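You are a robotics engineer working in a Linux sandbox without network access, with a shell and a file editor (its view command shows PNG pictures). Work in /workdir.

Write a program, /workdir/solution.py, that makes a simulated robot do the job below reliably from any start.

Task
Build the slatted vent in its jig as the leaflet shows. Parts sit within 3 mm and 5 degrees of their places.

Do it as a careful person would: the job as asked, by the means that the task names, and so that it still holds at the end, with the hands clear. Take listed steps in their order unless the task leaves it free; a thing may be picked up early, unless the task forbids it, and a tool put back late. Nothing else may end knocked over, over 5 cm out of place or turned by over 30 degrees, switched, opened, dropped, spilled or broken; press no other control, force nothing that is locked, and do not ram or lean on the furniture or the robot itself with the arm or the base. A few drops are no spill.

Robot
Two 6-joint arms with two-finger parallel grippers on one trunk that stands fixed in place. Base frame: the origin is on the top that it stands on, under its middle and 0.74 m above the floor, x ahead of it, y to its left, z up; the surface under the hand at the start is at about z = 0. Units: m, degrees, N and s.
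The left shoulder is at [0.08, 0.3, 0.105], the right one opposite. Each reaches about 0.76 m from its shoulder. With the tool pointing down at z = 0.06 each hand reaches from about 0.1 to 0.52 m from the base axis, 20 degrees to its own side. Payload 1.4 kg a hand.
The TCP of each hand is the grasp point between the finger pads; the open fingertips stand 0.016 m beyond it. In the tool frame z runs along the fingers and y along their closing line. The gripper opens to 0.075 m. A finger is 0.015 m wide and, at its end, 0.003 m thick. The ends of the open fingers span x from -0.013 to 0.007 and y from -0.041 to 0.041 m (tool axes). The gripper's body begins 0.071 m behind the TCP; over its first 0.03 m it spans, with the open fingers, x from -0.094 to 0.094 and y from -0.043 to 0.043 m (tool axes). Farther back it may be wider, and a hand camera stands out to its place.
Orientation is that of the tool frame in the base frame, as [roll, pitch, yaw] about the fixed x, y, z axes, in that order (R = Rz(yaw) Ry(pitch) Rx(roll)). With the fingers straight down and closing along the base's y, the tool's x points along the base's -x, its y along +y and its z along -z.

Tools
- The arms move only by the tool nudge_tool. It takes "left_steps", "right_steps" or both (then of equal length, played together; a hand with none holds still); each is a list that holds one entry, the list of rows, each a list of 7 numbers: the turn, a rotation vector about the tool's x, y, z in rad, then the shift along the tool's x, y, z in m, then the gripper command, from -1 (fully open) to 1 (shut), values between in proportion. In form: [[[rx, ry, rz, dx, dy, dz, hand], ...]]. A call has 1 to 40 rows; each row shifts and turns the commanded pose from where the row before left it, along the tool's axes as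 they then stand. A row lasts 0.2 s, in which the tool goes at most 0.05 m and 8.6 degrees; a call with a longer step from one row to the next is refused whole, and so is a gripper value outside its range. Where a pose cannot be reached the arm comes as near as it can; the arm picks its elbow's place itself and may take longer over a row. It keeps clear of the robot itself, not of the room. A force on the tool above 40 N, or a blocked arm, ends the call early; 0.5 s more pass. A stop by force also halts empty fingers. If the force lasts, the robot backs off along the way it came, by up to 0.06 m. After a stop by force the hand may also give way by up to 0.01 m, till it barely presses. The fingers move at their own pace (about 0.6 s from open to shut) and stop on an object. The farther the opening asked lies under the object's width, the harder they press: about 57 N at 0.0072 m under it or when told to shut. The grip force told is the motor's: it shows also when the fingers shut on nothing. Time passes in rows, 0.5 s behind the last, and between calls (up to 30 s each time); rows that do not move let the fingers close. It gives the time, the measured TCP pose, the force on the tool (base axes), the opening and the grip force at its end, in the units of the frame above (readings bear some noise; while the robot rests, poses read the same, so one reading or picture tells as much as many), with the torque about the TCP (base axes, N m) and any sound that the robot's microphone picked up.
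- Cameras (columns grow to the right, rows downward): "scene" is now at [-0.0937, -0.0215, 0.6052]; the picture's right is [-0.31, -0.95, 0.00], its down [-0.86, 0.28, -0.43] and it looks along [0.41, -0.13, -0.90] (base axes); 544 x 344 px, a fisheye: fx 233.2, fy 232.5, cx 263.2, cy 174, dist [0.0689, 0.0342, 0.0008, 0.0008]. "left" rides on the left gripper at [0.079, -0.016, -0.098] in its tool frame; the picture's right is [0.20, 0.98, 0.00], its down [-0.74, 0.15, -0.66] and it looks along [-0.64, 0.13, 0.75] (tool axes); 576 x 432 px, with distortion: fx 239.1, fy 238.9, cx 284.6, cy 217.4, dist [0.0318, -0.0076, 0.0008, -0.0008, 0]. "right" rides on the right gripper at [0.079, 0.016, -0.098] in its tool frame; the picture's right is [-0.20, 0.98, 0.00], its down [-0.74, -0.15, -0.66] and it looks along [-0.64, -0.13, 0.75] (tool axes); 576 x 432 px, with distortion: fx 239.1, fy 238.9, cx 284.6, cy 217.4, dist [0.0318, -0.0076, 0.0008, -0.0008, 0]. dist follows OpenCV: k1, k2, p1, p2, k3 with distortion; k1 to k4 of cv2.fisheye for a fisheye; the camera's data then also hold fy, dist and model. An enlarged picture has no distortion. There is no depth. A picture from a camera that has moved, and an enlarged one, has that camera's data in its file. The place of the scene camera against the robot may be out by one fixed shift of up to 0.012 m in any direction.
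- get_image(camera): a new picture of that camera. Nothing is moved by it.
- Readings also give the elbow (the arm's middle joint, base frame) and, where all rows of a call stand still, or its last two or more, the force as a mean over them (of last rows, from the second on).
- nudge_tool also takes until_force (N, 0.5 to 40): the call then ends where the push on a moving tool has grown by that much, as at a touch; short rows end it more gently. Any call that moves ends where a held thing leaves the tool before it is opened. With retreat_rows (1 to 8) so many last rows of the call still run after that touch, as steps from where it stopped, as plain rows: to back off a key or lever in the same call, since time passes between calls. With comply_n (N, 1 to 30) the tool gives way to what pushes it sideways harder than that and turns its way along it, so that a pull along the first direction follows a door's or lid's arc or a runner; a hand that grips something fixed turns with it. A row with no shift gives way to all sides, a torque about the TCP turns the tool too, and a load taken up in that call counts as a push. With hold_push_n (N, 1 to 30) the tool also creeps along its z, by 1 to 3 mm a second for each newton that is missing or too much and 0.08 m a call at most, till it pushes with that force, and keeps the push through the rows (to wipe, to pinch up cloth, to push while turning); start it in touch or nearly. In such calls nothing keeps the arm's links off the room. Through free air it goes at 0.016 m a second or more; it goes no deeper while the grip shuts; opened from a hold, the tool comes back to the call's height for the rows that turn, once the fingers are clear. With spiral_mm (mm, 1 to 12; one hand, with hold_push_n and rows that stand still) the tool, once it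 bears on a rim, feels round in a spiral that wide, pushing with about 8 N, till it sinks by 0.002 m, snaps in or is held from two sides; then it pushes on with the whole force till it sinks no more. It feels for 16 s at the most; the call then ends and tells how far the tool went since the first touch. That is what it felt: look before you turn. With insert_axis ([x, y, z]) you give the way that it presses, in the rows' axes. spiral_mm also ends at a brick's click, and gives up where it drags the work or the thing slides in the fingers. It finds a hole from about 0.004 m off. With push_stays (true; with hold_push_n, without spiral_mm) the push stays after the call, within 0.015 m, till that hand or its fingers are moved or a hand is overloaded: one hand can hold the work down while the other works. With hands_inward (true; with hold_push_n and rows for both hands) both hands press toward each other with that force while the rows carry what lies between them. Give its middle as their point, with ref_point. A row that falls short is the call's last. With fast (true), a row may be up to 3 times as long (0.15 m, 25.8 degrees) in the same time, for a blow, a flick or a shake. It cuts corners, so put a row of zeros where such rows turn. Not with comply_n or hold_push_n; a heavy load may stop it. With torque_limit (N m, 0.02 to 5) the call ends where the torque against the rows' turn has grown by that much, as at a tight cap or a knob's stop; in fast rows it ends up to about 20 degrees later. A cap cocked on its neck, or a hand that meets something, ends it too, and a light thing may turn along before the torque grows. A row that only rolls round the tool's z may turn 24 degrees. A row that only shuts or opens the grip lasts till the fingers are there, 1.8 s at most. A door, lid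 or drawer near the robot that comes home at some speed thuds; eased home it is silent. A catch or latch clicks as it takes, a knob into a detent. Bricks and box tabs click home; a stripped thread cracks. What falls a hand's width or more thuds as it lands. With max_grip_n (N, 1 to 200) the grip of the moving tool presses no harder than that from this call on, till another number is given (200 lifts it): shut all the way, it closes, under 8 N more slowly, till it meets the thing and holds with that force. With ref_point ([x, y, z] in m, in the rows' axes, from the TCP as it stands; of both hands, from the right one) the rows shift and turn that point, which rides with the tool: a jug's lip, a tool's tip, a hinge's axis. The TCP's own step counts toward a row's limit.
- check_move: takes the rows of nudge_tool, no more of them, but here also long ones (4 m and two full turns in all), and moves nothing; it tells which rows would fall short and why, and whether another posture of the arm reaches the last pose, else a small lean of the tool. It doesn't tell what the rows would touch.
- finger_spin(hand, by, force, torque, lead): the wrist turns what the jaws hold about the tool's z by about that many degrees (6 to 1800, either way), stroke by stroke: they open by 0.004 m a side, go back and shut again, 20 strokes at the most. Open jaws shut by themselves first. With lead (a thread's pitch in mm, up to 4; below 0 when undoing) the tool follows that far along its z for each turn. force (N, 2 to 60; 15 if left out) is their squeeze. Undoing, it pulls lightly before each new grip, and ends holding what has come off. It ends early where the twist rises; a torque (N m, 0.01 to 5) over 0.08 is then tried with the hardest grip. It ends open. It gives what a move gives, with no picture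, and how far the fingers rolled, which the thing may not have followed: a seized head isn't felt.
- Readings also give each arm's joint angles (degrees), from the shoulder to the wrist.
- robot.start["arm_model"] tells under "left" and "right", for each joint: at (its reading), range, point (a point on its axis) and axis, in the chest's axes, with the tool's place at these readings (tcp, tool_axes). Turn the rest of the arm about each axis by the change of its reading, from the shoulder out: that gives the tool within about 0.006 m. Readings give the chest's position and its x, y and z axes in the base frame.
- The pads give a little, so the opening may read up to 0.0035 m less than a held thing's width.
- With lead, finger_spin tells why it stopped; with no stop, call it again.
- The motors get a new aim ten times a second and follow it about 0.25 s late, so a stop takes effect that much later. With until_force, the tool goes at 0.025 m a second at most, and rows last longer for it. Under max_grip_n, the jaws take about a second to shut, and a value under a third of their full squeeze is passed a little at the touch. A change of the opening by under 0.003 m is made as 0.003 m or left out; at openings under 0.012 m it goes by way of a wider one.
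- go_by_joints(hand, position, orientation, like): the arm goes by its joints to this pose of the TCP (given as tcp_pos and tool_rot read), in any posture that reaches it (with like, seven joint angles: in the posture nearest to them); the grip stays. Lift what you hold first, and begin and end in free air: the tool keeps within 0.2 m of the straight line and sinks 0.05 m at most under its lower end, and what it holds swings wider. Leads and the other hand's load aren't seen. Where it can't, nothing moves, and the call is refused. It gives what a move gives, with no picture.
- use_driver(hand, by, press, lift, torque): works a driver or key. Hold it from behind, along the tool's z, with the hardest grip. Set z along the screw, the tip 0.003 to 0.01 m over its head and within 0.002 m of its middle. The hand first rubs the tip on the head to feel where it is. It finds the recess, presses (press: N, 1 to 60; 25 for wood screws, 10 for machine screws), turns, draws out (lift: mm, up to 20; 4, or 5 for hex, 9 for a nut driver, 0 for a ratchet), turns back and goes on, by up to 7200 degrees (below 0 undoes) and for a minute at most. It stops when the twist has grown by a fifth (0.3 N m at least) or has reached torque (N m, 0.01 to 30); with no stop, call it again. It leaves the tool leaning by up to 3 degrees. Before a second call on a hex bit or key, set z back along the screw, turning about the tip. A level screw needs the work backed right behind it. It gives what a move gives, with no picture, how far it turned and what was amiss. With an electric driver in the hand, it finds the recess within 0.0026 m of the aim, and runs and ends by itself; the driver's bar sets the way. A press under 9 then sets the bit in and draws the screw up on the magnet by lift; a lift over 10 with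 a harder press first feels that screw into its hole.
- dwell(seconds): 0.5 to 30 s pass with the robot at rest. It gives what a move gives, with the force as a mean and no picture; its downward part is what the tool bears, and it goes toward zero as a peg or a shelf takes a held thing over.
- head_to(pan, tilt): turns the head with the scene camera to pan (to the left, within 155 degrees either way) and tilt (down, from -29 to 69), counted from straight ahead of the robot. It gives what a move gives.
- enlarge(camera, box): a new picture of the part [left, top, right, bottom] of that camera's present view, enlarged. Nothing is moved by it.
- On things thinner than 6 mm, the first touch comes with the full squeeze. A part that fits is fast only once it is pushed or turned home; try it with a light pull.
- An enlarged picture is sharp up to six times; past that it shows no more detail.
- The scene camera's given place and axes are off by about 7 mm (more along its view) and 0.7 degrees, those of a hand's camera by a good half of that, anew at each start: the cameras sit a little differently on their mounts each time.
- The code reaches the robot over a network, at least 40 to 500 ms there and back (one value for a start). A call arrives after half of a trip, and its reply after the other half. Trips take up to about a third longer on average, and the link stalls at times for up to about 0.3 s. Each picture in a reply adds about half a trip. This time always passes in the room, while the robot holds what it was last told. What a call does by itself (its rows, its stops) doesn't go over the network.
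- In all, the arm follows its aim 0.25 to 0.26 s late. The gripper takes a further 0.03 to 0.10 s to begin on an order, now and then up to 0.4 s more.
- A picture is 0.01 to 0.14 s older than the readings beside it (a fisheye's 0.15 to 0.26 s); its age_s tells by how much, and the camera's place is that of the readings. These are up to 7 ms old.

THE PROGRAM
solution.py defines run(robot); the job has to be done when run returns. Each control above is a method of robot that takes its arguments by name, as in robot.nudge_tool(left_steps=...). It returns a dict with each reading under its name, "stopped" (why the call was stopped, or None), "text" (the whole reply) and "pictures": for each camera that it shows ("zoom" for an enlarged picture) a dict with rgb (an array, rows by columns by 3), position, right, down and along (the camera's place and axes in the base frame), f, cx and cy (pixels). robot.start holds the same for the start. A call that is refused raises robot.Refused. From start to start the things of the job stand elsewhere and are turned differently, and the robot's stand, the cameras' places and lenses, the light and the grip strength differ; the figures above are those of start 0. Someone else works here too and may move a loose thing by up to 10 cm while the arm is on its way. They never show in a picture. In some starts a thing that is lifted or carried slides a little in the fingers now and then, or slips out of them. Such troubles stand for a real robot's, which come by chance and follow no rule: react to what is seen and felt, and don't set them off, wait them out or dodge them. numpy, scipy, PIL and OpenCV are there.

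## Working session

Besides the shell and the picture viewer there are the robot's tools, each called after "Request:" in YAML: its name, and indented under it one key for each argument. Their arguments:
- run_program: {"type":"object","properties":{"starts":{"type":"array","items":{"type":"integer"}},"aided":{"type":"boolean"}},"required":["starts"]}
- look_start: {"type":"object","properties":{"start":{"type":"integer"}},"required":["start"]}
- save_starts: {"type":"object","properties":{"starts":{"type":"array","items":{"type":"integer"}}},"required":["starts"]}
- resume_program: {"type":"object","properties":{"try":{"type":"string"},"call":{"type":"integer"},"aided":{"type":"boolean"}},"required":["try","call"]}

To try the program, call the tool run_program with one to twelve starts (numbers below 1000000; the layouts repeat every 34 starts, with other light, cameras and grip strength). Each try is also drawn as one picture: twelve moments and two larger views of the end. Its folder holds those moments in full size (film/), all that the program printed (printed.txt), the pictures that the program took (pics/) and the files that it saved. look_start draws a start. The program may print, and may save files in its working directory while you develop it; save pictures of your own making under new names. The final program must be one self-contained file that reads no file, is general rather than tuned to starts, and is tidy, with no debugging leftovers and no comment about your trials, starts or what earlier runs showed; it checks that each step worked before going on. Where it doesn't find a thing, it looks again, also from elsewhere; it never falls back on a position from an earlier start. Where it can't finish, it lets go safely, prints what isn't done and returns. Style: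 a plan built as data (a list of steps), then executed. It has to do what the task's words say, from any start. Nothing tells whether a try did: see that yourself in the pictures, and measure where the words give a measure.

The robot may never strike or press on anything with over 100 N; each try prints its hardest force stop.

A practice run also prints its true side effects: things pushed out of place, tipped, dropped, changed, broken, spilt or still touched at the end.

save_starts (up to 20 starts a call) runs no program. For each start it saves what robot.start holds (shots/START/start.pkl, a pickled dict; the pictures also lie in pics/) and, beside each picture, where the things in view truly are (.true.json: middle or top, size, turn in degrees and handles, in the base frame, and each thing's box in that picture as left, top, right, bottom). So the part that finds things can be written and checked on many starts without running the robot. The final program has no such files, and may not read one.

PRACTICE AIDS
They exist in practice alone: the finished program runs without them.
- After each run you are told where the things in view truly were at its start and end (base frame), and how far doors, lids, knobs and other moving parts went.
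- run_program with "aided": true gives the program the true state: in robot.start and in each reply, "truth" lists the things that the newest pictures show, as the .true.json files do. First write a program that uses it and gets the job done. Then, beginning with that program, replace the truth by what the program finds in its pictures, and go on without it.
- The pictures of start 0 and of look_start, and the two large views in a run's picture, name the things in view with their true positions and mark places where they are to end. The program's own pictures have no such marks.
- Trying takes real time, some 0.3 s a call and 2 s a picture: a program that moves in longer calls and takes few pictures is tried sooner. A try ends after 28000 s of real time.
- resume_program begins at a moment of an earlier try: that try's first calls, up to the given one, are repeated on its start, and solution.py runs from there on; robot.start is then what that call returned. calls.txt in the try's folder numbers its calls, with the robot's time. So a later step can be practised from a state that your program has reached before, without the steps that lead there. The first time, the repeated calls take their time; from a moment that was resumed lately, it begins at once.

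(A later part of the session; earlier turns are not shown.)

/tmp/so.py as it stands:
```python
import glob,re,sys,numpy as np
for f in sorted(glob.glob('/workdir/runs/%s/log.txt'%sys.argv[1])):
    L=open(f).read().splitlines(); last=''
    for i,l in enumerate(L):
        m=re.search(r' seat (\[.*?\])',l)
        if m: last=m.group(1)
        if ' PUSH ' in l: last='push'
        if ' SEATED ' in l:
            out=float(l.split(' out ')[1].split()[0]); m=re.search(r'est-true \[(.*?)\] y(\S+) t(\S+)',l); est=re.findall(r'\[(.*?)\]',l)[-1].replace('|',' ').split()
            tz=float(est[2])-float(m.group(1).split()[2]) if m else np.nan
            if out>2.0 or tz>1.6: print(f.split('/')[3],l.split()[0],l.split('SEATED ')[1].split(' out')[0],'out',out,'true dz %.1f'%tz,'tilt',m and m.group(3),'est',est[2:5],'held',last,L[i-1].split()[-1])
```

```bash
cd /workdir && ./ev 024 | sed 's/ [0-9]*:DRIFT//g; s/ \[[a-zA-Z0-9 ]*@[0-9]*\]//g' | cut -c1-700; python3 /tmp/so.py '024*'; head -c 1500 runs/024_start48/printed.txt; ls runs/024_start48
```

```text
024_start35 879 1523 END real 1608s [far jamb@63 slid6/1] [right B@131 e2 f4 w2] [slat 4@300 e2 f6 w2] [far right D@545 e2 f4 w2 slid1/2] [near long F@611 slid0/2] [left short F@701 718:the right arm was stopped (stopped in row 7 (right hand): th slid1/2] [right short F@781 e2 f7 w0 799:SET_DOWN]
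024_start46 885 1372 END real 1573s [slat 6@380 e1 f6 w2 slid1/4 out7.2 423:PUSH] [near left D@436 e2 f4 w2] [right short F@734 e2 f20 w6 slid1/2 out6.9 808:PUSH out7.0 821:PUSH out7.0 834:PUSH out6.8]
024_start47 761 1194 END real 1390s [far jamb@78 slid2/0] [left B@121 slid8/1] [left short F@629 e2 f6 w0 635:the short facing is not where it was] [right short F@701 slid0/3]
024_start48 851 1479 END real 1554s [left short F@615 e6 f21 w1 734:the left short facing does not go in 736:SET_DOWN]
024_start49 753 1237 END real 1360s [near long F@563 slid5/0]
024_start50 819 1683 END real 1609s [near right D@448 e3 f5 w4 slid5/1 slid5/2 slid5/1 slid5/2] [far right D@560 e1 f10 w3 slid5/1] [left short F@692 e2 f6 w0 704:SET_DOWN] [right short F@762 slid0/2]
024_start51 865 1372 END real 1546s [left B@114 slid6/2] [right B@149 e1 f10 w4 slid1/2] [near left D@411 e2 f4 w2] [left short F@688 e3 f5 w4] [right short F@776 e2 f8 w0 776:PUSH]
024_start52 812 1345 END real 1524s [near jamb@32 e1 f4 w2] [far jamb@83 slid6/1 slid7/1] [far left D@452 e2 f4 w2] [near right D@520 slid2/6] [far long F@626 slid18/1 slid19/1] [left short F@664 slid0/2] [right short F@715 e2 f8 w2 715:PUSH]
024_start53 826 1304 END real 1553s [slat 5@306 e1 f4 w2] [slat 6@355 e1 f4 w2 slid1/2] [near right D@458 e1 f10 w3 slid3/2] [near long F@552 slid4/0] [far long F@597 slid17/1] [left short F@639 e3 f16 w5 slid0/2 slid0/4]
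024_start68 733 1400 END real 1411s [near jamb@32 e2 f7 w0 47:SET_DOWN]
024_start70 667 1087 END real 1248s [far jamb@62 slid5/1] [far long F@539 slid2/0]
024_start71 837 1764 END real 1613s [far jamb@71 79:a part has been moved] [slat 2@231 slid3/1 slid3/0] [near left D@400 e2 f4 w2] [far left D@479 e1 f10 w4 slid5/0] [near long F@631 646:the left arm was stopped (stopped in row 9 (left hand): the ] [right short F@785 e2 f4 w2]
024_start46 423 slat 6 out 7.2 true dz -0.3 tilt 45 est ['5.3', '-0.24', '0.36'] held [ -1.3 -20.1  19.4|-0.85 -2.14 -2.67] 30.6
024_start46 808 right short facing out 6.9 true dz 4.0 tilt 3 est ['3.4', '-0.02', '-2.27'] held [  1.0  -0.8   3.1| 0.01 -2.50 -0.32] 144.0
024_start46 821 right short facing out 7.0 true dz 4.0 tilt 3 est ['3.3', '0.04', '-2.40'] held push 167.3
024_start46 834 right short facing out 7.0 true dz 4.0 tilt 3 est ['3.3', '0.03', '-2.39'] held push 160.9
024_start46 847 right short facing out 6.8 true dz 4.0 tilt 3 est ['3.2', '0.03', '-2.30'] held push 161.4
Setback: the left short facing does not go in.
The vent is built.
calls.txt
film
film.png
lk
log.txt
ov
pics
printed.txt
solution.py
state_106.pkl
state_136.pkl
state_172.pkl
state_207.pkl
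state_235.pkl
state_265.pkl
state_298.pkl
state_32.pkl
state_331.pkl
state_369.pkl
state_404.pkl
state_452.pkl
state_493.pkl
state_537.pkl
state_571.pkl
state_615.pkl
state_63.pkl
state_774.pkl
state_809.pkl
survey_23.pkl
survey_774.pkl
```

View /workdir/runs/024_start48/film.png

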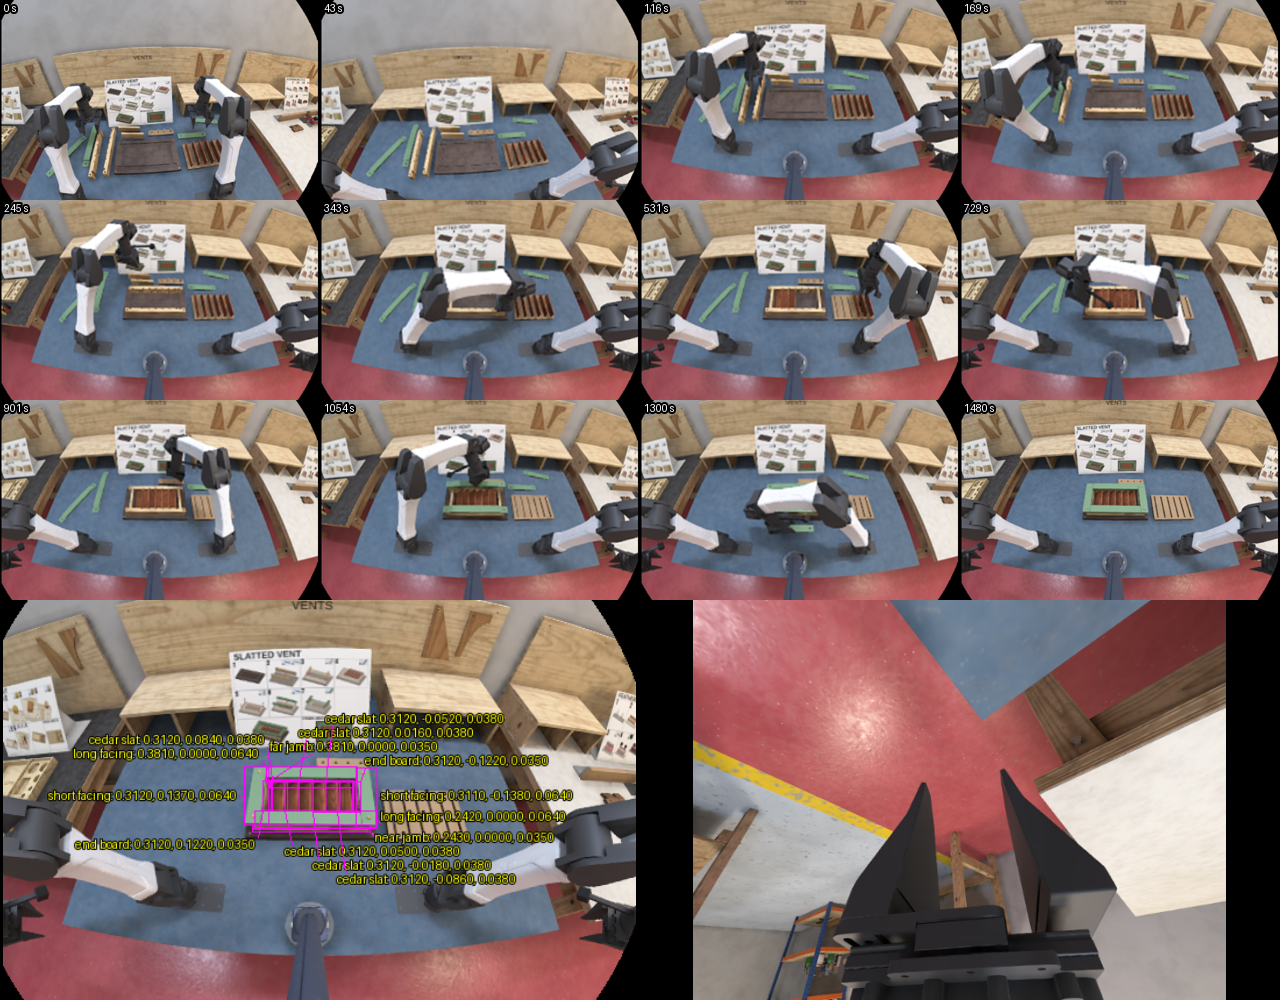

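```bash
cd /workdir; ls; ls src; wc -l src/*.py solution.py
```

```text
ev
lg
lg2
pics
runs
shots
sm
solution.py
src
src_v1
src_v2
src_v3
src_v4
start0
__pycache__
a_geom.py
b_parts.py
build.py
c_see.py
d_kin.py
debug.py
dev.py
e_arm.py
ed.py
f_find.py
g_plan.py
h_bench.py
i_grip.py
j_do.py
kin0.py
mont.py
sim0.py
truth.py
x10.py
x8.py
x9.py
xl2.py
xlib.py
   206 src/a_geom.py
   137 src/b_parts.py
     9 src/build.py
   296 src/c_see.py
    61 src/d_kin.py
   182 src/debug.py
    65 src/dev.py
   264 src/e_arm.py
     4 src/ed.py
   280 src/f_find.py
    60 src/g_plan.py
   270 src/h_bench.py
   414 src/i_grip.py
   388 src/j_do.py
    21 src/kin0.py
    14 src/mont.py
    49 src/sim0.py
     7 src/truth.py
    13 src/x10.py
    16 src/x8.py
    23 src/x9.py
    45 src/xl2.py
    44 src/xlib.py
  2560 solution.py
  5428 total
```

```bash
cd /workdir; cat src/build.py; cat src/j_do.py
```

```text
import glob,sys
s=''.join(open(f).read() for f in sorted(glob.glob('/workdir/src/[a-z]_*.py')))
conf=[a for a in sys.argv[1:] if '=' in a]
for extra in sys.argv[1:]:
    if '=' not in extra: s+='\n\n'+open(f'/workdir/src/{extra}.py').read()
s=s.replace('#CONFIG','\n'.join(conf))
open('/workdir/solution.py','w').write(s)
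compile(s,'solution.py','exec')
print(len(s.splitlines()),'lines')


# ---------------------------------------------------------------- working a held part into its seat

class Seating:
    """Brings the part that an arm holds from above its seat down into it."""

    GAP = 7 * MM
    PUSHES = ((2, None), (4, None), (5, "shift"), (6, "wiggle"), (5, "shift"), (8, "wiggle"), (7, "shift"), (10, "wiggle"))

    def __init__(self, bench, step, stand):
        self.bench, self.step, self.stand, self.arm, self.part = bench, step, stand, stand.arm, stand.arm.held
        way_out = bench.way_out(step)
        self.axis, self.slide, self.way_in = unit(way_out), np.linalg.norm(way_out), step.ways_in[0]
        heights = apply(bench.seat(step) @ stand.twin, self.part.shape.corners) @ self.axis
        self.lowest = self.part.shape.corners[heights < heights.min() + 0.3 * MM]

    def underside(self):
        """The corners of the part that go in first, in the tool's frame."""
        return apply(self.part.T, self.lowest)

    def tool(self, way=pose()):
        return self.bench.seat(self.step) @ way @ self.stand.twin @ inv(self.part.T)

    def tool_out(self, out, aside=0):
        return shifted(self.tool(), self.axis * out + aside)

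    def entry(self):
        return self.tool(self.way_in[0])

    def look(self):
        self.bench.watch_load(self.arm, apply(self.entry(), self.underside()))

    def still_out(self):
        corners = apply(self.part.T, self.part.shape.corners)
        return (apply(self.arm.tool.T, corners) - apply(self.tool(), corners))[:, 2].max() / self.axis[2]

    def has_entered(self):
        return self.still_out() < self.slide - 2.2 * MM

    def wiggle(self, size, aside=0):
        arm = self.arm
        arm.wiggle(arm.landing(self.tool_out(self.still_out(), aside), self.underside(), arm.SHOULDER | arm.FINE)[0], size)

    def enter(self):
        """Sets the part on the mouth of its guides and works it in; tells whether it has entered."""
        arm = self.arm
        arm.go([arm.raised(arm.joints_for(self.entry()), self.GAP)], pace=0.01)
        arm.settle(arm.landing(self.entry(), self.underside(), arm.SHOULDER | arm.FINE)[0], arm.FINE)
        shoulder = arm.aim(self.look, self.entry, self.underside, self.step.kind.play * MM / 2)
        arm.way_back = self.axis
        arm.lower(shoulder + 7 * MM / arm.lever(arm.joints))
        if len(self.way_in) > 1:
            arm.follow([arm.joints_for(self.tool(way)) for way in self.way_in[1:]], pace=0.002)
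        self.look()
        for size in (0.7, 1.3):
            if not self.has_entered():
                self.wiggle(size)
                arm.lower(arm.joints[1] + 2 * MM / arm.lever(arm.joints))
                self.look()
        return self.has_entered()

    def aside(self, count, remedy):
        """How far to the side the part is pressed in this push; the later the push, the more firmly."""
        nestle = self.bench.jig.T[:3, :3] @ self.step.nestle * min(1 + count / 2, 2.5)
        along = self.part.world[:3, 0]
        downhill = along * (-np.sign(along[2]) if abs(along[2]) > 0.6 * DEG else (-1) ** (count // 2))
        shift = downhill * (2.5 * MM + 0.3 * np.linalg.norm(nestle)) * (remedy == "shift")
        return nestle + shift

    def push_home(self):
        """Pushes the part home, or nearly. Where one end hangs, it eases off and shifts the part towards the other."""
        arm, short = self.arm, self.stand.short
        for count, (push, remedy) in enumerate(self.PUSHES):
            aside = self.aside(count, remedy)
            if count and aside.any():
                arm.ease(self.tool_out(min(self.still_out() + 0.7 * MM, self.slide - 3.8 * MM), aside))
            aside *= self.still_out() < self.slide - 2.7 * MM
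            arm.follow(arm.line(self.tool_out(short - push * MM, aside)), pace=0.005)
            if remedy == "wiggle":
                self.wiggle(0.7, aside)
            self.look()
            if self.still_out() < 1.2 * short + 2.5 * MM:
                return True
            if self.still_out() > self.slide - 1.4 * MM:
                return False
        return self.still_out() < short + 7.5 * MM

    def back_out(self):
        self.arm.follow(self.arm.line(self.tool_out(self.slide + 3 * MM)), pace=0.004)
        self.arm.way_back = None

    def run(self):
        """Tries up to four times. A part that is only being put aside may then stay where it has come down."""
        for tries_left, way_in in zip((3, 2, 1, 0), itertools.cycle(self.step.ways_in)):
            self.way_in = way_in
            if (self.enter() and self.push_home()) or not (tries_left or self.step.name in STEPS):
                return
            self.back_out()
        raise Setback(f"the {self.step.name} does not go in")


# ---------------------------------------------------------------- doing the job

class Builder:
    """Carries out the steps of the plan, and sets right what goes wrong."""

    # Places of the left hand from the jig (x, y, z, heading, least lean); the right hand's are their mirror images.
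    BEARINGS = ((0, 0.1, 0.17, -20, 18), (0.02, 0.04, 0.12, -70, 18))
    LOOKOUTS = ((0.11, 0.2, 0.12, -90, 0), (-0.04, 0.18, 0.13, -90, 0), (0.04, 0.28, 0.13, 0, 0), (-0.03, 0.33, 0.13, 70, 0))
    TURNS_FOR_A_STEP = 14

    def __init__(self, robot):
        self.troubles = (Setback, robot.Refused, np.linalg.LinAlgError)
        self.arms = [Arm(robot, hand) for hand in HANDS]
        self.bench = Bench(robot, self.arms)
        self.planner = Planner(self.bench)
        self.turns = Counter()

    def prepare(self):
        for arm in self.arms:
            arm.calibrate_camera()
            arm.go([arm.raised(arm.joints, 0.1), arm.parked])
            arm.fall_in_step()
        self.bench.find_jig()
        for arm, place in itertools.product(self.arms, self.BEARINGS):
            self.look_from(arm, *place)
        if self.bench.misses_any():
            self.search()

    # -- getting about

    def travel(self, arm, goal):
        route = self.planner.route(arm, goal)
        if not route:
            raise Setback(f"the {arm.hand} arm has no clear way")
        arm.go(route, pace=0.03 if arm.held else 0.04)

    def withdraw(self, arm, distance):
        """Takes the hand back the way it came in, and a little up."""
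        tool = shifted(arm.tool.T, arm.way_back * distance)
        line = arm.line(tool) if room_of(arm.joints_for(tool)) > DEG else [arm.raised(arm.joints, distance)]
        rise = lifted(arm, tool, 0.015, arm.opening, self.planner.obstacles())
        arm.way_back = None
        arm.follow(line + [arm.raised(line[-1], 0.015) if rise is None else rise], pace=0.008)

    def park(self, but=None):
        """Takes the arms out of the way; where one of them hems in the other, it goes first."""
        for arm, other in itertools.permutations(self.arms):
            if arm is not but and not arm.is_parked:
                if not other.is_parked and not self.planner.route(arm, arm.parked):
                    self.travel(other, other.parked)
                self.travel(arm, arm.parked)
            if arm is not but and not arm.in_step:
                arm.fall_in_step()

    def look_from(self, arm, x, y, z, heading, least_lean):
        """Takes the hand to a place, if it can get there, and looks; tells whether it did."""
        side = np.sign(ARM_BASE[arm.hand][1])
        for lean in range(least_lean, 31, 6):
            tool = pointing_down(apply(self.bench.jig.T, (x, side * y, z)), side * heading, lean)
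            if reach_cost(arm, tool) < np.inf and arm.clearance(arm.joints_for(tool), arm.opening, self.planner.obstacles()) > 0.01:
                self.park(but=arm)
                self.travel(arm, arm.joints_for(tool))
                self.bench.look(arm)
                return True
        return False

    def search(self):
        """Looks over the bench with the scene camera and then, while parts are missing, with the hands' cameras."""
        self.park()
        self.bench.survey()
        for arm, place in itertools.product(self.arms, self.LOOKOUTS):
            if self.bench.misses_any() and self.look_from(arm, *place):
                self.bench.survey_by_hand(arm)

    def approach(self, part, stand, sink=0.0):
        """Steers the fingers by sight to their stand at a part, from above."""
        arm = stand.arm
        tips = FINGERTIP + box(both(0.015), both(stand.opening / 2), [0])

        def tool():
            return tilted(part.world @ stand.hold.tool, stand.tilt)

        def look():
            support, count = self.bench.look(arm).support(part)
            if part in self.bench.loose and part.parent is None and count >= 15 and support < 0.3:
                self.bench.forget(part)
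                raise Setback(f"the {part.name} is not where it was")
            if self.bench.has_changed:
                raise Setback("a part has been moved")

        self.park(but=arm)
        arm.asked_opening = stand.opening
        self.travel(arm, lifted(arm, tool(), LIFT, stand.opening, self.planner.obstacles()))
        look()
        arm.go([arm.raised(arm.joints_for(tool()), part.kind.grip_depth * MM + 0.012)])
        shoulder = arm.aim(look, tool, lambda: tips, 1.5 * MM)
        arm.way_back = UP
        for _ in range(3):
            arm.lower(shoulder + sink / arm.lever(arm.joints))
            look()
            shoulder = arm.landing(tool(), tips, arm.SHOULDER)[0][1]
            left = (shoulder - arm.joints[1]) * arm.lever(arm.joints)
            if left > 12 * MM:
                raise Setback(f"something is in the way of the {arm.hand} hand")
            if left < 1.5 * MM - sink:
                break

    @staticmethod
    def close_on(part, stand):
        stand.arm.set_opening(0)
        return -4 * MM < stand.arm.opening - width_in(part.kind, stand.hold.tool) < 2.5 * MM

    @staticmethod
    def let_go(arm, opening):
        """Opens the fingers without strain in the arm."""
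        arm.relax()
        arm.set_opening(opening)
        arm.held = None

    # -- the legs of a way

    def pick(self, part, stand):
        arm, is_thin = stand.arm, part.shape.size_in(part.world)[2] < 0.01
        part.T = part.T @ stand.twin
        self.approach(part, stand, sink=2 * MM * is_thin)
        if not self.close_on(part, stand):
            self.bench.forget(part)
            raise Setback(f"the fingers did not close on the {part.name}")
        self.bench.loose.remove(part)
        self.bench.take(arm, part)
        self.bench.watch_load(arm)
        obstacles, start, top = self.planner.obstacles(), arm.tool.T.copy(), min(LIFT, self.bench.headroom(part))
        rise = [lifted(arm, start, share * top, arm.opening, obstacles) for share in (0.1, 0.2, 0.4, 0.7, 1)]
        arm.follow([joints for joints in rise if joints is not None] or [arm.raised(arm.joints, top)], pace=0.012)
        arm.way_back = None
        self.bench.watch_load(arm)

    def seat(self, step, stand):
        arm, part, bench = stand.arm, stand.arm.held, self.bench
        seating = Seating(bench, step, stand)
        self.park(but=arm)
        self.travel(arm, lifted(arm, seating.entry(), LIFT / 2, arm.opening, self.planner.obstacles()))
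        bench.watch_load(arm)
        seating.run()
        self.let_go(arm, stand.opening)
        part.attach(None, spread(1, 1))
        if step.name in STEPS:
            bench.seated[step.name] = part
        else:
            part.T = bench.seat(step) @ stand.twin
            part.cov, part.was_missed = on_a_top(part.T, 2, 1, 0.05), False
            bench.loose.append(part)
        self.withdraw(arm, (part.kind.grip_depth + 8) * MM)
        if step.name in STEPS:
            bench.check_seated(arm, step)
        else:
            bench.look(arm)

    def hand_over(self, place, giver, stand):
        arm, part, bench = stand.arm, giver.held, self.bench
        hold, clear = stand.twin @ stand.hold.tool, (part.kind.grip_depth + 14) * MM
        self.park(but=giver)
        self.travel(giver, giver.joints_for(place @ inv(part.T)))
        bench.watch_load(giver)
        grip, grip_cov = part.T, part.cov
        part.is_adrift, part.cov = True, grip_cov + spread_from(grip, giver.tool.cov) + spread(3, 1.5)
        arm.asked_opening = stand.opening
        self.travel(arm, arm.joints_for(drawn_back(part.world @ hold, Planner.RUN_UP)))
        arm.way_back = -arm.tool.T[:3, 2]
        for back in (clear, clear, clear / 2, 0, 0):
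            support, count = bench.look(arm).support(part)
            if support < 0.3 or not giver.has_load:
                raise Setback(f"the {part.name} is not to be seen in the {giver.hand} hand")
            arm.follow(arm.line(drawn_back(part.world @ hold, back)), pace=0.005)
        bench.look(arm)
        if not self.close_on(part, stand):
            raise Setback(f"the fingers did not close on the {part.name}")
        part.T = part.T @ stand.twin
        bench.take(arm, part)
        arm.way_back, giver.way_back = None, -giver.tool.T[:3, 2]
        self.let_go(giver, giver.opening + 0.02)
        self.withdraw(giver, Planner.RUN_UP)
        bench.watch_load(arm)

    def push(self, part, stand, shift):
        arm, bench = stand.arm, self.bench
        step = next((STEPS[name] for name, seated in bench.seated.items() if seated is part), None)
        self.approach(part, stand)
        arm.follow(arm.line(shifted(arm.tool.T, shift)), pace=0.005)
        if step:
            part.presses += 1
            arm.wiggle(arm.joints, 0.5)
        else:
            part.T, bench.has_changed = shifted(part.T, shift - unit(shift) * 0.01), True
        arm.way_back = unit(2 * UP - unit(shift))
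        self.withdraw(arm, 0.025)
        if step:
            bench.check_seated(arm, step)

    def let_down(self, arm):
        """Lowers the held part till it meets what is beneath it, and leaves it there."""
        obstacles, points = self.planner.obstacles(), apply(arm.held.world, arm.held.shape.points[::5])
        drop = next(drop for drop in np.arange(0, 1, 2 * MM) if obstacles.distances(points - drop * UP).min() <= 0)
        arm.follow(arm.line(shifted(arm.tool.T, -drop * UP)), pace=0.005)
        self.let_go(arm, arm.opening + 10 * MM)
        arm.way_back, self.bench.has_changed = UP, True
        self.withdraw(arm, 0.03)

    def carry_out(self, way):
        actions = {Pick: self.pick, Seat: self.seat, HandOver: self.hand_over, Push: self.push, LetDown: self.let_down}
        try:
            for leg in way.legs:
                actions[type(leg)](*leg)
        except Setback:
            self.planner.distrust(way)
            raise

    # -- after a setback

    def free_hands(self):
        """Draws the hands back, puts down what they hold, and parks them."""
        for arm in self.arms:
            if not arm.is_parked:
                arm.relax()
            if arm.has_load:
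                arm.held.is_adrift = False
            else:
                arm.held = None
                arm.set_opening(max(arm.opening + 10 * MM, arm.asked_opening) if arm.asked_opening == 0 else arm.asked_opening)
            if arm.way_back is not None:
                self.withdraw(arm, 0.06 if arm.held else 0.035)
        for arm in self.arms:
            if arm.held:
                self.carry_out(self.planner.way_to_rest(arm))
        self.park()

    def recover(self, step):
        """Frees the hands, and finds out anew where everything is."""
        self.free_hands()
        self.bench.check_frame()
        self.bench.find_in_seat(step, Bench.CLEARLY_THERE)
        self.search()
        self.bench.find_in_seat(step, Bench.CLEARLY_ABSENT / 2)

    # -- the steps

    def undone(self):
        return [step for step in PLAN if not self.bench.is_home(step)]

    def advance(self, step):
        """Brings a part to the step's seat, or nearer to it."""
        bench, part = self.bench, self.bench.seated.get(step.name)
        if part and part.presses >= 3:
            bench.loose.append(bench.seated.pop(step.name))
            part.presses, part.is_adrift = 0, True
        if bench.has_changed or bench.missing(step.kind) > 0:
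            self.search()
        self.carry_out(self.planner.way_for(step))
        if not self.undone():
            self.park()
            bench.check_frame()

    def attempt(self, action, *arguments):
        """Tells whether the action went through without a setback."""
        try:
            action(*arguments)
            return True
        except self.troubles as trouble:
            print(f"Setback: {trouble}.")
            return False

    def build(self):
        """Works at the first step that is not done, till all are done or one has had all its turns."""
        while (steps := self.undone()) and self.turns[steps[0].name] < self.TURNS_FOR_A_STEP:
            self.turns[steps[0].name] += 1
            if not self.attempt(self.advance, steps[0]):
                any(self.attempt(self.recover, steps[0]) for _ in range(3))


def run(robot):
    builder = Builder(robot)
    if builder.attempt(builder.prepare) or builder.bench.jig:
        builder.build()
        any(builder.attempt(builder.free_hands) for _ in range(3))
    undone = ", ".join(step.name for step in builder.undone())
    print(f"Not done: {undone}." if undone else "The vent is built.")
```

```bash
cd /workdir; cat src/a_geom.py src/b_parts.py src/g_plan.py
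```

```text
"""Builds the slatted vent in its jig: jambs, end boards, slats, dowels, long and short facings.

Everything on the bench is a polyhedral model whose pose is fitted to edges in the pictures.
The same fits tell where the hands truly are, so each part is steered by sight to its seat.
"""
import itertools
from collections import Counter, namedtuple

import cv2
import numpy as np
from scipy.optimize import least_squares, linprog
from scipy.spatial import ConvexHull
from scipy.spatial.transform import Rotation

MM = 1e-3
DEG = np.pi / 180
HANDS = ("left", "right")
UP = np.array([0, 0, 1.0])


# ---------------------------------------------------------------- poses

def pose(position=(0, 0, 0), rotation=None):
    T = np.eye(4)
    T[:3, 3] = position
    if rotation is not None:
        T[:3, :3] = rotation
    return T


def turn(vector):
    return cv2.Rodrigues(np.array(vector, float))[0]


def turn_of(R):
    return Rotation.from_matrix(R[:3, :3]).as_rotvec()


def rot(axis, degrees):
    """A turn about the x, y or z axis, as a pose."""
    return pose(rotation=turn(np.eye(3)["xyz".index(axis)] * degrees * DEG))


def inv(T):
    return pose(-T[:3, :3].T @ T[:3, 3], T[:3, :3].T)


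def apply(T, points):
    return np.asarray(points) @ T[:3, :3].T + T[:3, 3]


def step_pose(six):
    """The pose of a step given as shift and rotation vector."""
    return pose(six[:3], turn(six[3:]))


def step_between(A, B):
    """The step from A to B, in A's axes."""
    D = inv(A) @ B
    return np.r_[D[:3, 3], turn_of(D)]


def apart(A, B):
    """Distance and angle between two poses."""
    step = step_between(A, B)
    return np.linalg.norm(step[:3]), np.linalg.norm(step[3:])


def blend(A, B, share):
    return A @ step_pose(step_between(A, B) * share)


def shifted(T, offset):
    return pose(offset) @ T


def unit(vectors):
    vectors = np.asarray(vectors, float)
    return vectors / (np.linalg.norm(vectors, axis=-1, keepdims=True) + 1e-12)


def spread(mm, degrees):
    """Covariance of a pose from standard deviations (one each, or one for every axis)."""
    return np.diag(np.r_[np.ones(3) * mm * MM, np.ones(3) * degrees * DEG] ** 2 + 1e-14)


def spread_from(T, cov):
    """The covariance of a frame that rides at T in another frame with the given covariance."""
    back = inv(T)
    effect = np.kron(np.eye(2), back[:3, :3])
    effect[:3, 3:] = np.cross(back[:3, 3], back[:3, :3].T).T
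    return effect @ cov @ effect.T


# ---------------------------------------------------------------- shapes

def box(xs, ys, zs):
    return np.array(list(itertools.product(xs, ys, zs)), float)


def prism(outline, axis, span):
    """An outline in the other two axes, drawn out along the given one."""
    return np.array([np.insert(np.array(p, float), axis, s) for p in outline for s in span])


def rod(radius, span):
    angles = np.arange(16) * np.pi / 8
    return prism(radius * np.c_[np.cos(angles), np.sin(angles)], 2, span)


class Convex:
    """A convex solid: its corners, its face planes and its edges."""

    def __init__(self, corners):
        hull = ConvexHull(corners)
        self.corners = corners[hull.vertices]
        _, first, face = np.unique(hull.equations.round(6) + 0.0, axis=0,
                                   return_index=True, return_inverse=True)
        self.planes = hull.equations[first]
        face = face.ravel()
        self.edges = []
        for i, neighbours in enumerate(hull.neighbors):
            for k, j in enumerate(neighbours):
                if i < j and face[i] != face[j]:
                    a, b = corners[np.delete(hull.simplices[i], k)]
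                    self.edges.append((a, b, hull.equations[i, :3], hull.equations[j, :3]))


class Shape:
    """A union of convex solids (given in mm), with sample points along its true edges."""

    def __init__(self, solids, colour, holes=(), pitch=4.0):
        self.solids = [Convex(np.array(s, float) * MM) for s in solids]
        self.colour, self.holes = colour, holes
        self.corners = np.vstack([s.corners for s in self.solids])
        self.low, self.high = self.corners.min(0), self.corners.max(0)
        self.planes = np.vstack([s.planes for s in self.solids])
        self.first_plane = np.cumsum([0] + [len(s.planes) for s in self.solids[:-1]])
        rows = np.vstack([self._sample_edge(*edge, pitch * MM)
                          for solid in self.solids for edge in solid.edges])
        rows = self._true_edges(rows)
        self.is_rim = np.r_[np.zeros(len(rows), bool), np.ones(12 * len(holes), bool)]
        rows = np.vstack([rows] + [self._sample_rim(*hole) for hole in holes])
        self.points, self.reach, self.side_a, self.side_b = np.split(rows, 4, axis=1)
        self.is_smooth = (self.side_a * self.side_b).sum(1) > np.cos(24 * DEG)

    @staticmethod
    def _sample_edge(a, b, side_a, side_b, pitch):
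        length = np.linalg.norm(b - a)
        if length < 0.9 * MM:
            return np.zeros((0, 12))
        count = int(np.ceil(length / (pitch * (1 + length / 0.3))))
        points = a + np.outer((np.arange(count) + 0.5) / count, b - a)
        return np.c_[points, np.tile(np.r_[(b - a) / count / 2, side_a, side_b], (count, 1))]

    @staticmethod
    def _sample_rim(centre, radius, up):
        angles = np.arange(12) * 30 * DEG
        out = np.c_[np.cos(angles), np.sin(angles), np.zeros(12)]
        return np.c_[(np.array(centre) + out * radius) * MM, np.cross([0, 0, 1], out) * 0.6 * MM,
                     np.tile([0, 0, up], (12, 1)), -out]

    def _true_edges(self, rows):
        """Drops the samples on seams and in hollow corners, where solids meet."""
        if len(self.solids) == 1:
            return rows
        angles = (np.arange(16) + 0.5) * np.pi / 8
        u = rows[:, 6:9]
        v = np.cross(unit(rows[:, 3:6]), u)
        ring = rows[:, None, :3] + 0.05 * MM * (np.cos(angles)[:, None] * u[:, None]
                                                + np.sin(angles)[:, None] * v[:, None])
        filled = (self.depth(ring.reshape(-1, 3)) < 0).reshape(-1, 16).sum(1)
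        return rows[filled < 8]

    def size_in(self, T):
        """The shape's extent along the axes of a frame in which it has the pose T."""
        return np.ptp(apply(T, self.corners), axis=0)

    def depth(self, points):
        """About the distance of points from the shape; negative inside."""
        heights = points @ self.planes[:, :3].T + self.planes[:, 3]
        return np.maximum.reduceat(heights, self.first_plane, axis=1).min(1)

    def face(self, up):
        """Points all over the side of the shape's box that faces most nearly that way, and where it is hollow."""
        axis = np.abs(up).argmax()
        spans = [np.arange(low + 0.75 * MM, high, 1.5 * MM) for low, high in zip(self.low, self.high)]
        spans[axis] = [self.high[axis] - 0.1 * MM if up[axis] > 0 else self.low[axis] + 0.1 * MM]
        points = box(*spans)
        bored = [np.linalg.norm(points / MM - centre, axis=1) < radius for centre, radius, _ in self.holes]
        return points, np.any(bored + [self.depth(points) > 0], axis=0)

    def cast(self, origin, rays):
        """How many ray lengths from the origin each ray first meets the shape (inf if never)."""
        found = np.full(len(rays), np.inf)
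        with np.errstate(divide="ignore", invalid="ignore"):
            t1, t2 = (self.low - origin) / rays, (self.high - origin) / rays
            leave = np.maximum(t1, t2).min(1)
            near = np.flatnonzero((np.minimum(t1, t2).max(1) <= leave) & (leave > 0))
            if len(near):
                slope = rays[near] @ self.planes[:, :3].T + 1e-15
                t = -(self.planes[:, :3] @ origin + self.planes[:, 3]) / slope
                enter = np.maximum.reduceat(np.where(slope < 0, t, -np.inf), self.first_plane, axis=1)
                leave = np.minimum.reduceat(np.where(slope > 0, t, np.inf), self.first_plane, axis=1)
                found[near] = np.where((enter < leave) & (enter > 0), enter, np.inf).min(1)
        return found


# ---------------------------------------------------------------- the kit, in mm

# Mean and spread of each material's colour against the bench: red over blue, green, brightness (all logs).
COLOURS = {"bench": ((0, 0, -0.1), (0.09, 0.04, 0.5)),
           "jig": ((0.48, -0.065, -0.25), (0.06, 0.025, 0.4)),
           "holder": ((0.63, 0.01, -0.05), (0.08, 0.028, 0.4)),
           "pine": ((0.72, 0.07, 0.2), (0.13, 0.028, 0.45)),
           "cedar": ((1.12, -0.12, -0.5), (0.16, 0.05, 0.6)),
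           "green": ((0.27, 0.3, 0), (0.1, 0.08, 0.6)),
           "paper": ((0.35, -0.01, 0.55), (0.05, 0.025, 0.25)),
           "robot": ((0.31, -0.01, -0.6), (0.07, 0.03, 0.4))}

JIG_TOP, GROOVE_FLOOR, FRAME_TOP = 18.0, 12.0, 58.0
JAMB_X, BOARD_Y, DOWEL_Y = 69.2, 122.2, 136.6
SLAT_MOUTHS = 65.7 - 34.0 * np.arange(6)
SLAT_SLIDE = 52.0
DOWEL_SLIDE = 22.0


def both(half):
    return -half, half


def jig_shape():
    top = (GROOVE_FLOOR, JIG_TOP)
    solids = [box(both(98.1), both(165.3), (0, GROOVE_FLOOR)), box(both(59.6), both(115.4), top)]
    for s in (-1, 1):
        solids += [box((s * 78.75, s * 98.1), both(165.3), top), box(both(78.75), (s * 145.9, s * 165.3), top),
                   box(both(59.6), (s * 129.0, s * 145.9), top)]
    return Shape(solids, "jig")


def jamb_shape(side):
    """A jamb with its housings on the given side: two upright ones and six stopped ones at 45 degrees."""
    face, inner, outer, gap = (3 * side, 9 * side), 115.75, 128.6, 6.65 / np.sqrt(2)
    drop = SLAT_SLIDE / np.sqrt(2)
    low = 23 - drop - gap / 2
    solids = [box(both(145), (-9 * side, 3 * side), both(23)), box(both(inner), face, (-23, low)),
              box((-145, -outer), face, both(23)), box((outer, 145), face, both(23))]
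    left = [(-inner, low), (-inner, 23)]
    for mouth in -SLAT_MOUTHS:
        foot, stop = (mouth - gap - 23 + low, low), (mouth - drop + gap / 2, low)
        solids += [prism(left + [(mouth - gap, 23), foot], 1, face),
                   prism([foot, stop, (stop[0] - gap, low + gap)], 1, face)]
        left = [stop, (mouth + gap, 23)]
    solids.append(prism(left + [(inner, 23), (inner, low)], 1, face))
    return Shape(solids, "pine", [((x, 0, 23), 4.28, 1) for x in both(DOWEL_Y)], pitch=3)


def board_shape(half, ease, taper, colour):
    """A board whose top and bottom edges are eased all round."""
    x, y, z = half
    return Shape([np.vstack([box(both(x), both(y), both(z - taper)),
                             box(both(x - ease), both(y - ease), both(z))])], colour, pitch=3)


def dowel_shape():
    return Shape([np.vstack([rod(4.04, both(17.2)), rod(2.9, both(19))])], "pine", pitch=2)


def facing_shape(half, hole, lap, side):
    """A facing whose ends are halved; they keep the half on the given side."""
    return Shape([box(both(half), both(18), (0, 6 * side)), box(both(lap), both(18), (0, -6 * side))],
                 "green", [((x, 0, max(0, 6 * side)), 4.66, 1) for x in both(hole)])


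# Twins are the turns that leave a part unchanged; play is how far off it may meet its seat and still go in.
# The fingers reach grip_depth down its faces, at one of the offsets along it and with one of the leans.
Kind = namedtuple("Kind", "name shape count twins play grip_depth grip_offsets leans")
HALF_TURNS = [pose(), rot("z", 180)]
BOX_TURNS = HALF_TURNS + [rot("x", 180), rot("y", 180)]
ROD_TURNS = [rot("z", a) @ rot("x", b) for b in (0, 180) for a in range(0, 360, 15)]
LONG_GRIPS, SHORT_GRIPS = (0, 20, -20, 40, -40, 65, -65), (0, 15, -15, 35, -35)
LEANS = (0, 10, -10, 20, -20, 30, 40, 50)
NEAR_JAMB = Kind("near jamb", jamb_shape(1), 1, [pose()], 1.5, 24, LONG_GRIPS, LEANS)
FAR_JAMB = NEAR_JAMB._replace(name="far jamb", shape=jamb_shape(-1))
BOARD = Kind("end board", board_shape((65.55, 6, 23), 1.2, 1.6, "pine"), 2, BOX_TURNS, 1.4, 20, SHORT_GRIPS, LEANS)
SLAT = Kind("slat", board_shape((65.35, 3, 24), 1.1, 2.2, "cedar"), 6, BOX_TURNS, 1.9, 12, (0, 15, -15), LEANS)
DOWEL = Kind("dowel", dowel_shape(), 4, ROD_TURNS, 1.2, 11, (0,), (0, 10, 20, 30, 40))
LONG_FACING = Kind("long facing", facing_shape(154.5, DOWEL_Y, 118, -1), 2, HALF_TURNS, 1.6, 8.5, LONG_GRIPS, LEANS)
SHORT_FACING = Kind("short facing", facing_shape(87.2, JAMB_X, 50.7, 1), 2, HALF_TURNS, 1.4, 8.5, SHORT_GRIPS, LEANS)
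KIT = [NEAR_JAMB, FAR_JAMB, BOARD, SLAT, DOWEL, LONG_FACING, SHORT_FACING]

JIG = jig_shape()
Holder = namedtuple("Holder", "name shape kind places")
RACK = Holder("slat rack", Shape([box(both(76), both(113.8), (0, 15.7))], "holder"), SLAT,
              [pose((0, (95 - 38 * k) * MM, 28 * MM)) for k in range(6)])
BLOCK_HOLES = [57 - 38 * k for k in range(4)]
BLOCK = Holder("dowel block", Shape([box(both(18.1), both(76.3), (0, 14))], "holder",
                                    [((0, y, 14), 4.3, 1) for y in BLOCK_HOLES]), DOWEL,
               [pose((0, y * MM, 22 * MM)) for y in BLOCK_HOLES])
HOLDERS = (RACK, BLOCK)

# The bench's two shelves, from the jig; and the leaflet, from the middle of its foot.
SHELVES = [Shape([box((281, 530), side * np.array(ys), zs)], "pine", pitch=200) for side in (-1, 1)
           for ys, zs in (((248, 657), (115, 132)), ((248, 266), (0, 115)), ((441, 459), (0, 115)), ((637, 657), (0, 115)))]
SHELF_UNDERSIDE = 0.115
BENCH_AREA = (0.34, -0.585, 0.705)
LEAFLET = Shape([box((0, 60), both(230), (-30, 340))], "paper", pitch=200)
LEAFLET_LEAN = 23


# ---------------------------------------------------------------- the robot's own shapes, in mm

FINGERTIP = np.array([1, 0, 16]) * MM
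FULL_OPENING = 0.075


def finger_shape(side, near_rail):
    """A finger with its pad at y = 0; its carriage rides on the rail near the camera or on the other."""
    tip, knee = box((-4.9, 6.6), (0, 2.8), [16]), box((-29.5, 7.8), (0.8, 7.2), [-13])
    shoulder = box((-71.5, 7.2), (4.4, 24.4), [-52.7])
    solids = [np.vstack([tip, knee]), np.vstack([knee, shoulder]), box((-93, 7.2), (4.4, 24.4), (-62, -52.7)),
              box((-27.6, 7.2) if near_rail else (-93, -44.5), (-33.5, 24.4), (-67.7, -62))]
    return Shape([solid * [1, side, 1] for solid in solids], "robot", pitch=3)


def camera_shape(mount):
    """A hand's camera and the bar that carries it, in the tool's frame."""
    case = apply(mount, box(both(14), both(14), (-22, -3)) * MM) / MM
    joint = box(both(5.5), both(5.5), both(5.5))
    return Shape([case, np.vstack([joint + case.mean(0) - (0, 0, 3), joint + (-44, 0, -133)])], "robot", pitch=8)


FINGERS = {hand: [finger_shape(side, (side > 0) == (hand == "left")) for side in (-1, 1)] for hand in HANDS}
PALM = Shape([box((-96, 4), both(44), (-86, -69)), rod(34, (-190, -86)) + [-44, 0, 0],
              box((-95, -70), both(16), (-112, -86))], "robot", pitch=12)
STAND = [Shape([solid], "robot", pitch=200) for solid in (
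    box(both(58), both(58), (0, 40)), box((-110, 30), both(35), (0, 660)),
    box((25, 100), (190, 410), (0, 10)), box((25, 100), (-410, -190), (0, 10)))]
LINK_SHAPES = [Shape([solid], "robot", pitch=30) for solid in (
    box(both(60), both(60), (-105, 40)),
    box(both(45), both(50), (-40, 305)),
    np.vstack([box((-85, 40), both(45), (-40, 60)), box((-100, -20), both(45), (270, 280))]),
    box(both(70), both(42), (-35, 110)))]


# ---------------------------------------------------------------- the plan

# A step seats one part; its figures are in the jig's axes, in mm and degrees.
#   home     the part's place
#   way_out  leads from there to where the part first meets its guides
#   ways_in  to be tried in turn: shifts and tilts from home at which the part is set on and then worked in
#   nestle   the side to which it is held while it goes home, so as to leave room for later parts
#   anchors  points on earlier parts that take it
Step = namedtuple("Step", "name kind home way_out ways_in nestle anchors")
LEVEL = (0, 0, 0)


def step(name, kind, place, facing, way_out, anchors=(), ways_in=None, nestle=(0, 0, 0)):
    poses = [[inv(facing) @ step_pose(np.r_[np.array(shift) * MM, np.array(tilt) * DEG]) @ facing for shift, tilt in way]
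             for way in ways_in or [[(way_out, LEVEL)]]]
    return Step(name, kind, pose(np.array(place) * MM) @ facing, np.array(way_out) * MM, poses, np.array(nestle) * MM,
                [(host, np.array(point) * MM) for host, point in anchors])


ALONG, ACROSS, SLANT = rot("z", -90), pose(), rot("x", 45)
SIDES = {"near": -1, "far": 1}
ENDS = {"left": 1, "right": -1}
UP_THE_SLANT = unit((0, -1, 1))
STEEP, GENTLE = (-1.5, -7, 0), (-1.5, -4, 0)
CORNER_FIRST = [[((-0.8, -2.5, 10.7), STEEP), ((-7, -2, 7), STEEP), ((-6, 2.5, 5.5), STEEP), ((-2.5, 1.5, -2), LEVEL)],
                [((0, -2.5, 10.4), GENTLE), ((-4, 2, 6), GENTLE), ((-1.5, 1.5, -2), LEVEL)]]
DOWN_THE_SLANT = [[(UP_THE_SLANT * SLAT_SLIDE, LEVEL), (UP_THE_SLANT * (SLAT_SLIDE - 12), LEVEL)]]


def on_jambs(y):
    return [(f"{side} jamb", (sign * JAMB_X, y, FRAME_TOP)) for side, sign in SIDES.items()]


def on_dowels(sides, ends):
    return [(f"{side} {end} dowel", (SIDES[side] * JAMB_X, ENDS[end] * DOWEL_Y, FRAME_TOP + 11))
            for side in sides for end in ends]


PLAN = (
    [step(kind.name, kind, (sign * JAMB_X, 0, 35), ALONG, (0, 0, JIG_TOP - GROOVE_FLOOR), ways_in=CORNER_FIRST)
     for kind, sign in ((NEAR_JAMB, -1), (FAR_JAMB, 1))]
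    + [step(f"{end} end board", BOARD, (0, sign * BOARD_Y, 35), ACROSS, (0, 0, 46), on_jambs(sign * BOARD_Y))
       for end, sign in ENDS.items()]
    + [step(f"slat {k + 1}", SLAT, (0, mouth + 19.7, 38.3), SLANT, UP_THE_SLANT * SLAT_SLIDE, on_jambs(mouth),
            ways_in=DOWN_THE_SLANT) for k, mouth in enumerate(SLAT_MOUTHS)]
    + [step(f"{side} {end} dowel", DOWEL, (x * JAMB_X, y * DOWEL_Y, FRAME_TOP + 19 - DOWEL_SLIDE), ACROSS,
            (0, 0, DOWEL_SLIDE), [(f"{side} jamb", (x * JAMB_X, y * DOWEL_Y, FRAME_TOP))])
       for end, y in ENDS.items() for side, x in SIDES.items()]
    + [step(f"{side} long facing", LONG_FACING, (sign * JAMB_X, 0, FRAME_TOP + 6), ALONG, (0, 0, 38 - DOWEL_SLIDE),
            on_dowels([side], ENDS), nestle=(sign * 2, 0, 0)) for side, sign in SIDES.items()]
    + [step(f"{end} short facing", SHORT_FACING, (0, sign * DOWEL_Y, FRAME_TOP + 6), ACROSS, (0, 0, 32 - DOWEL_SLIDE),
            on_dowels(SIDES, [end]), nestle=(0, sign * 3, 0)) for end, sign in ENDS.items()])
STEPS = {entry.name: entry for entry in PLAN}


def interim_step(kind, home, drop):
    """A step that lets a part down by `drop` into a place outside the frame."""
    return Step(f"{kind.name} to be put aside", kind, home, drop * UP, [[inv(home) @ shifted(home, drop * UP)]], 0 * UP, [])
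```

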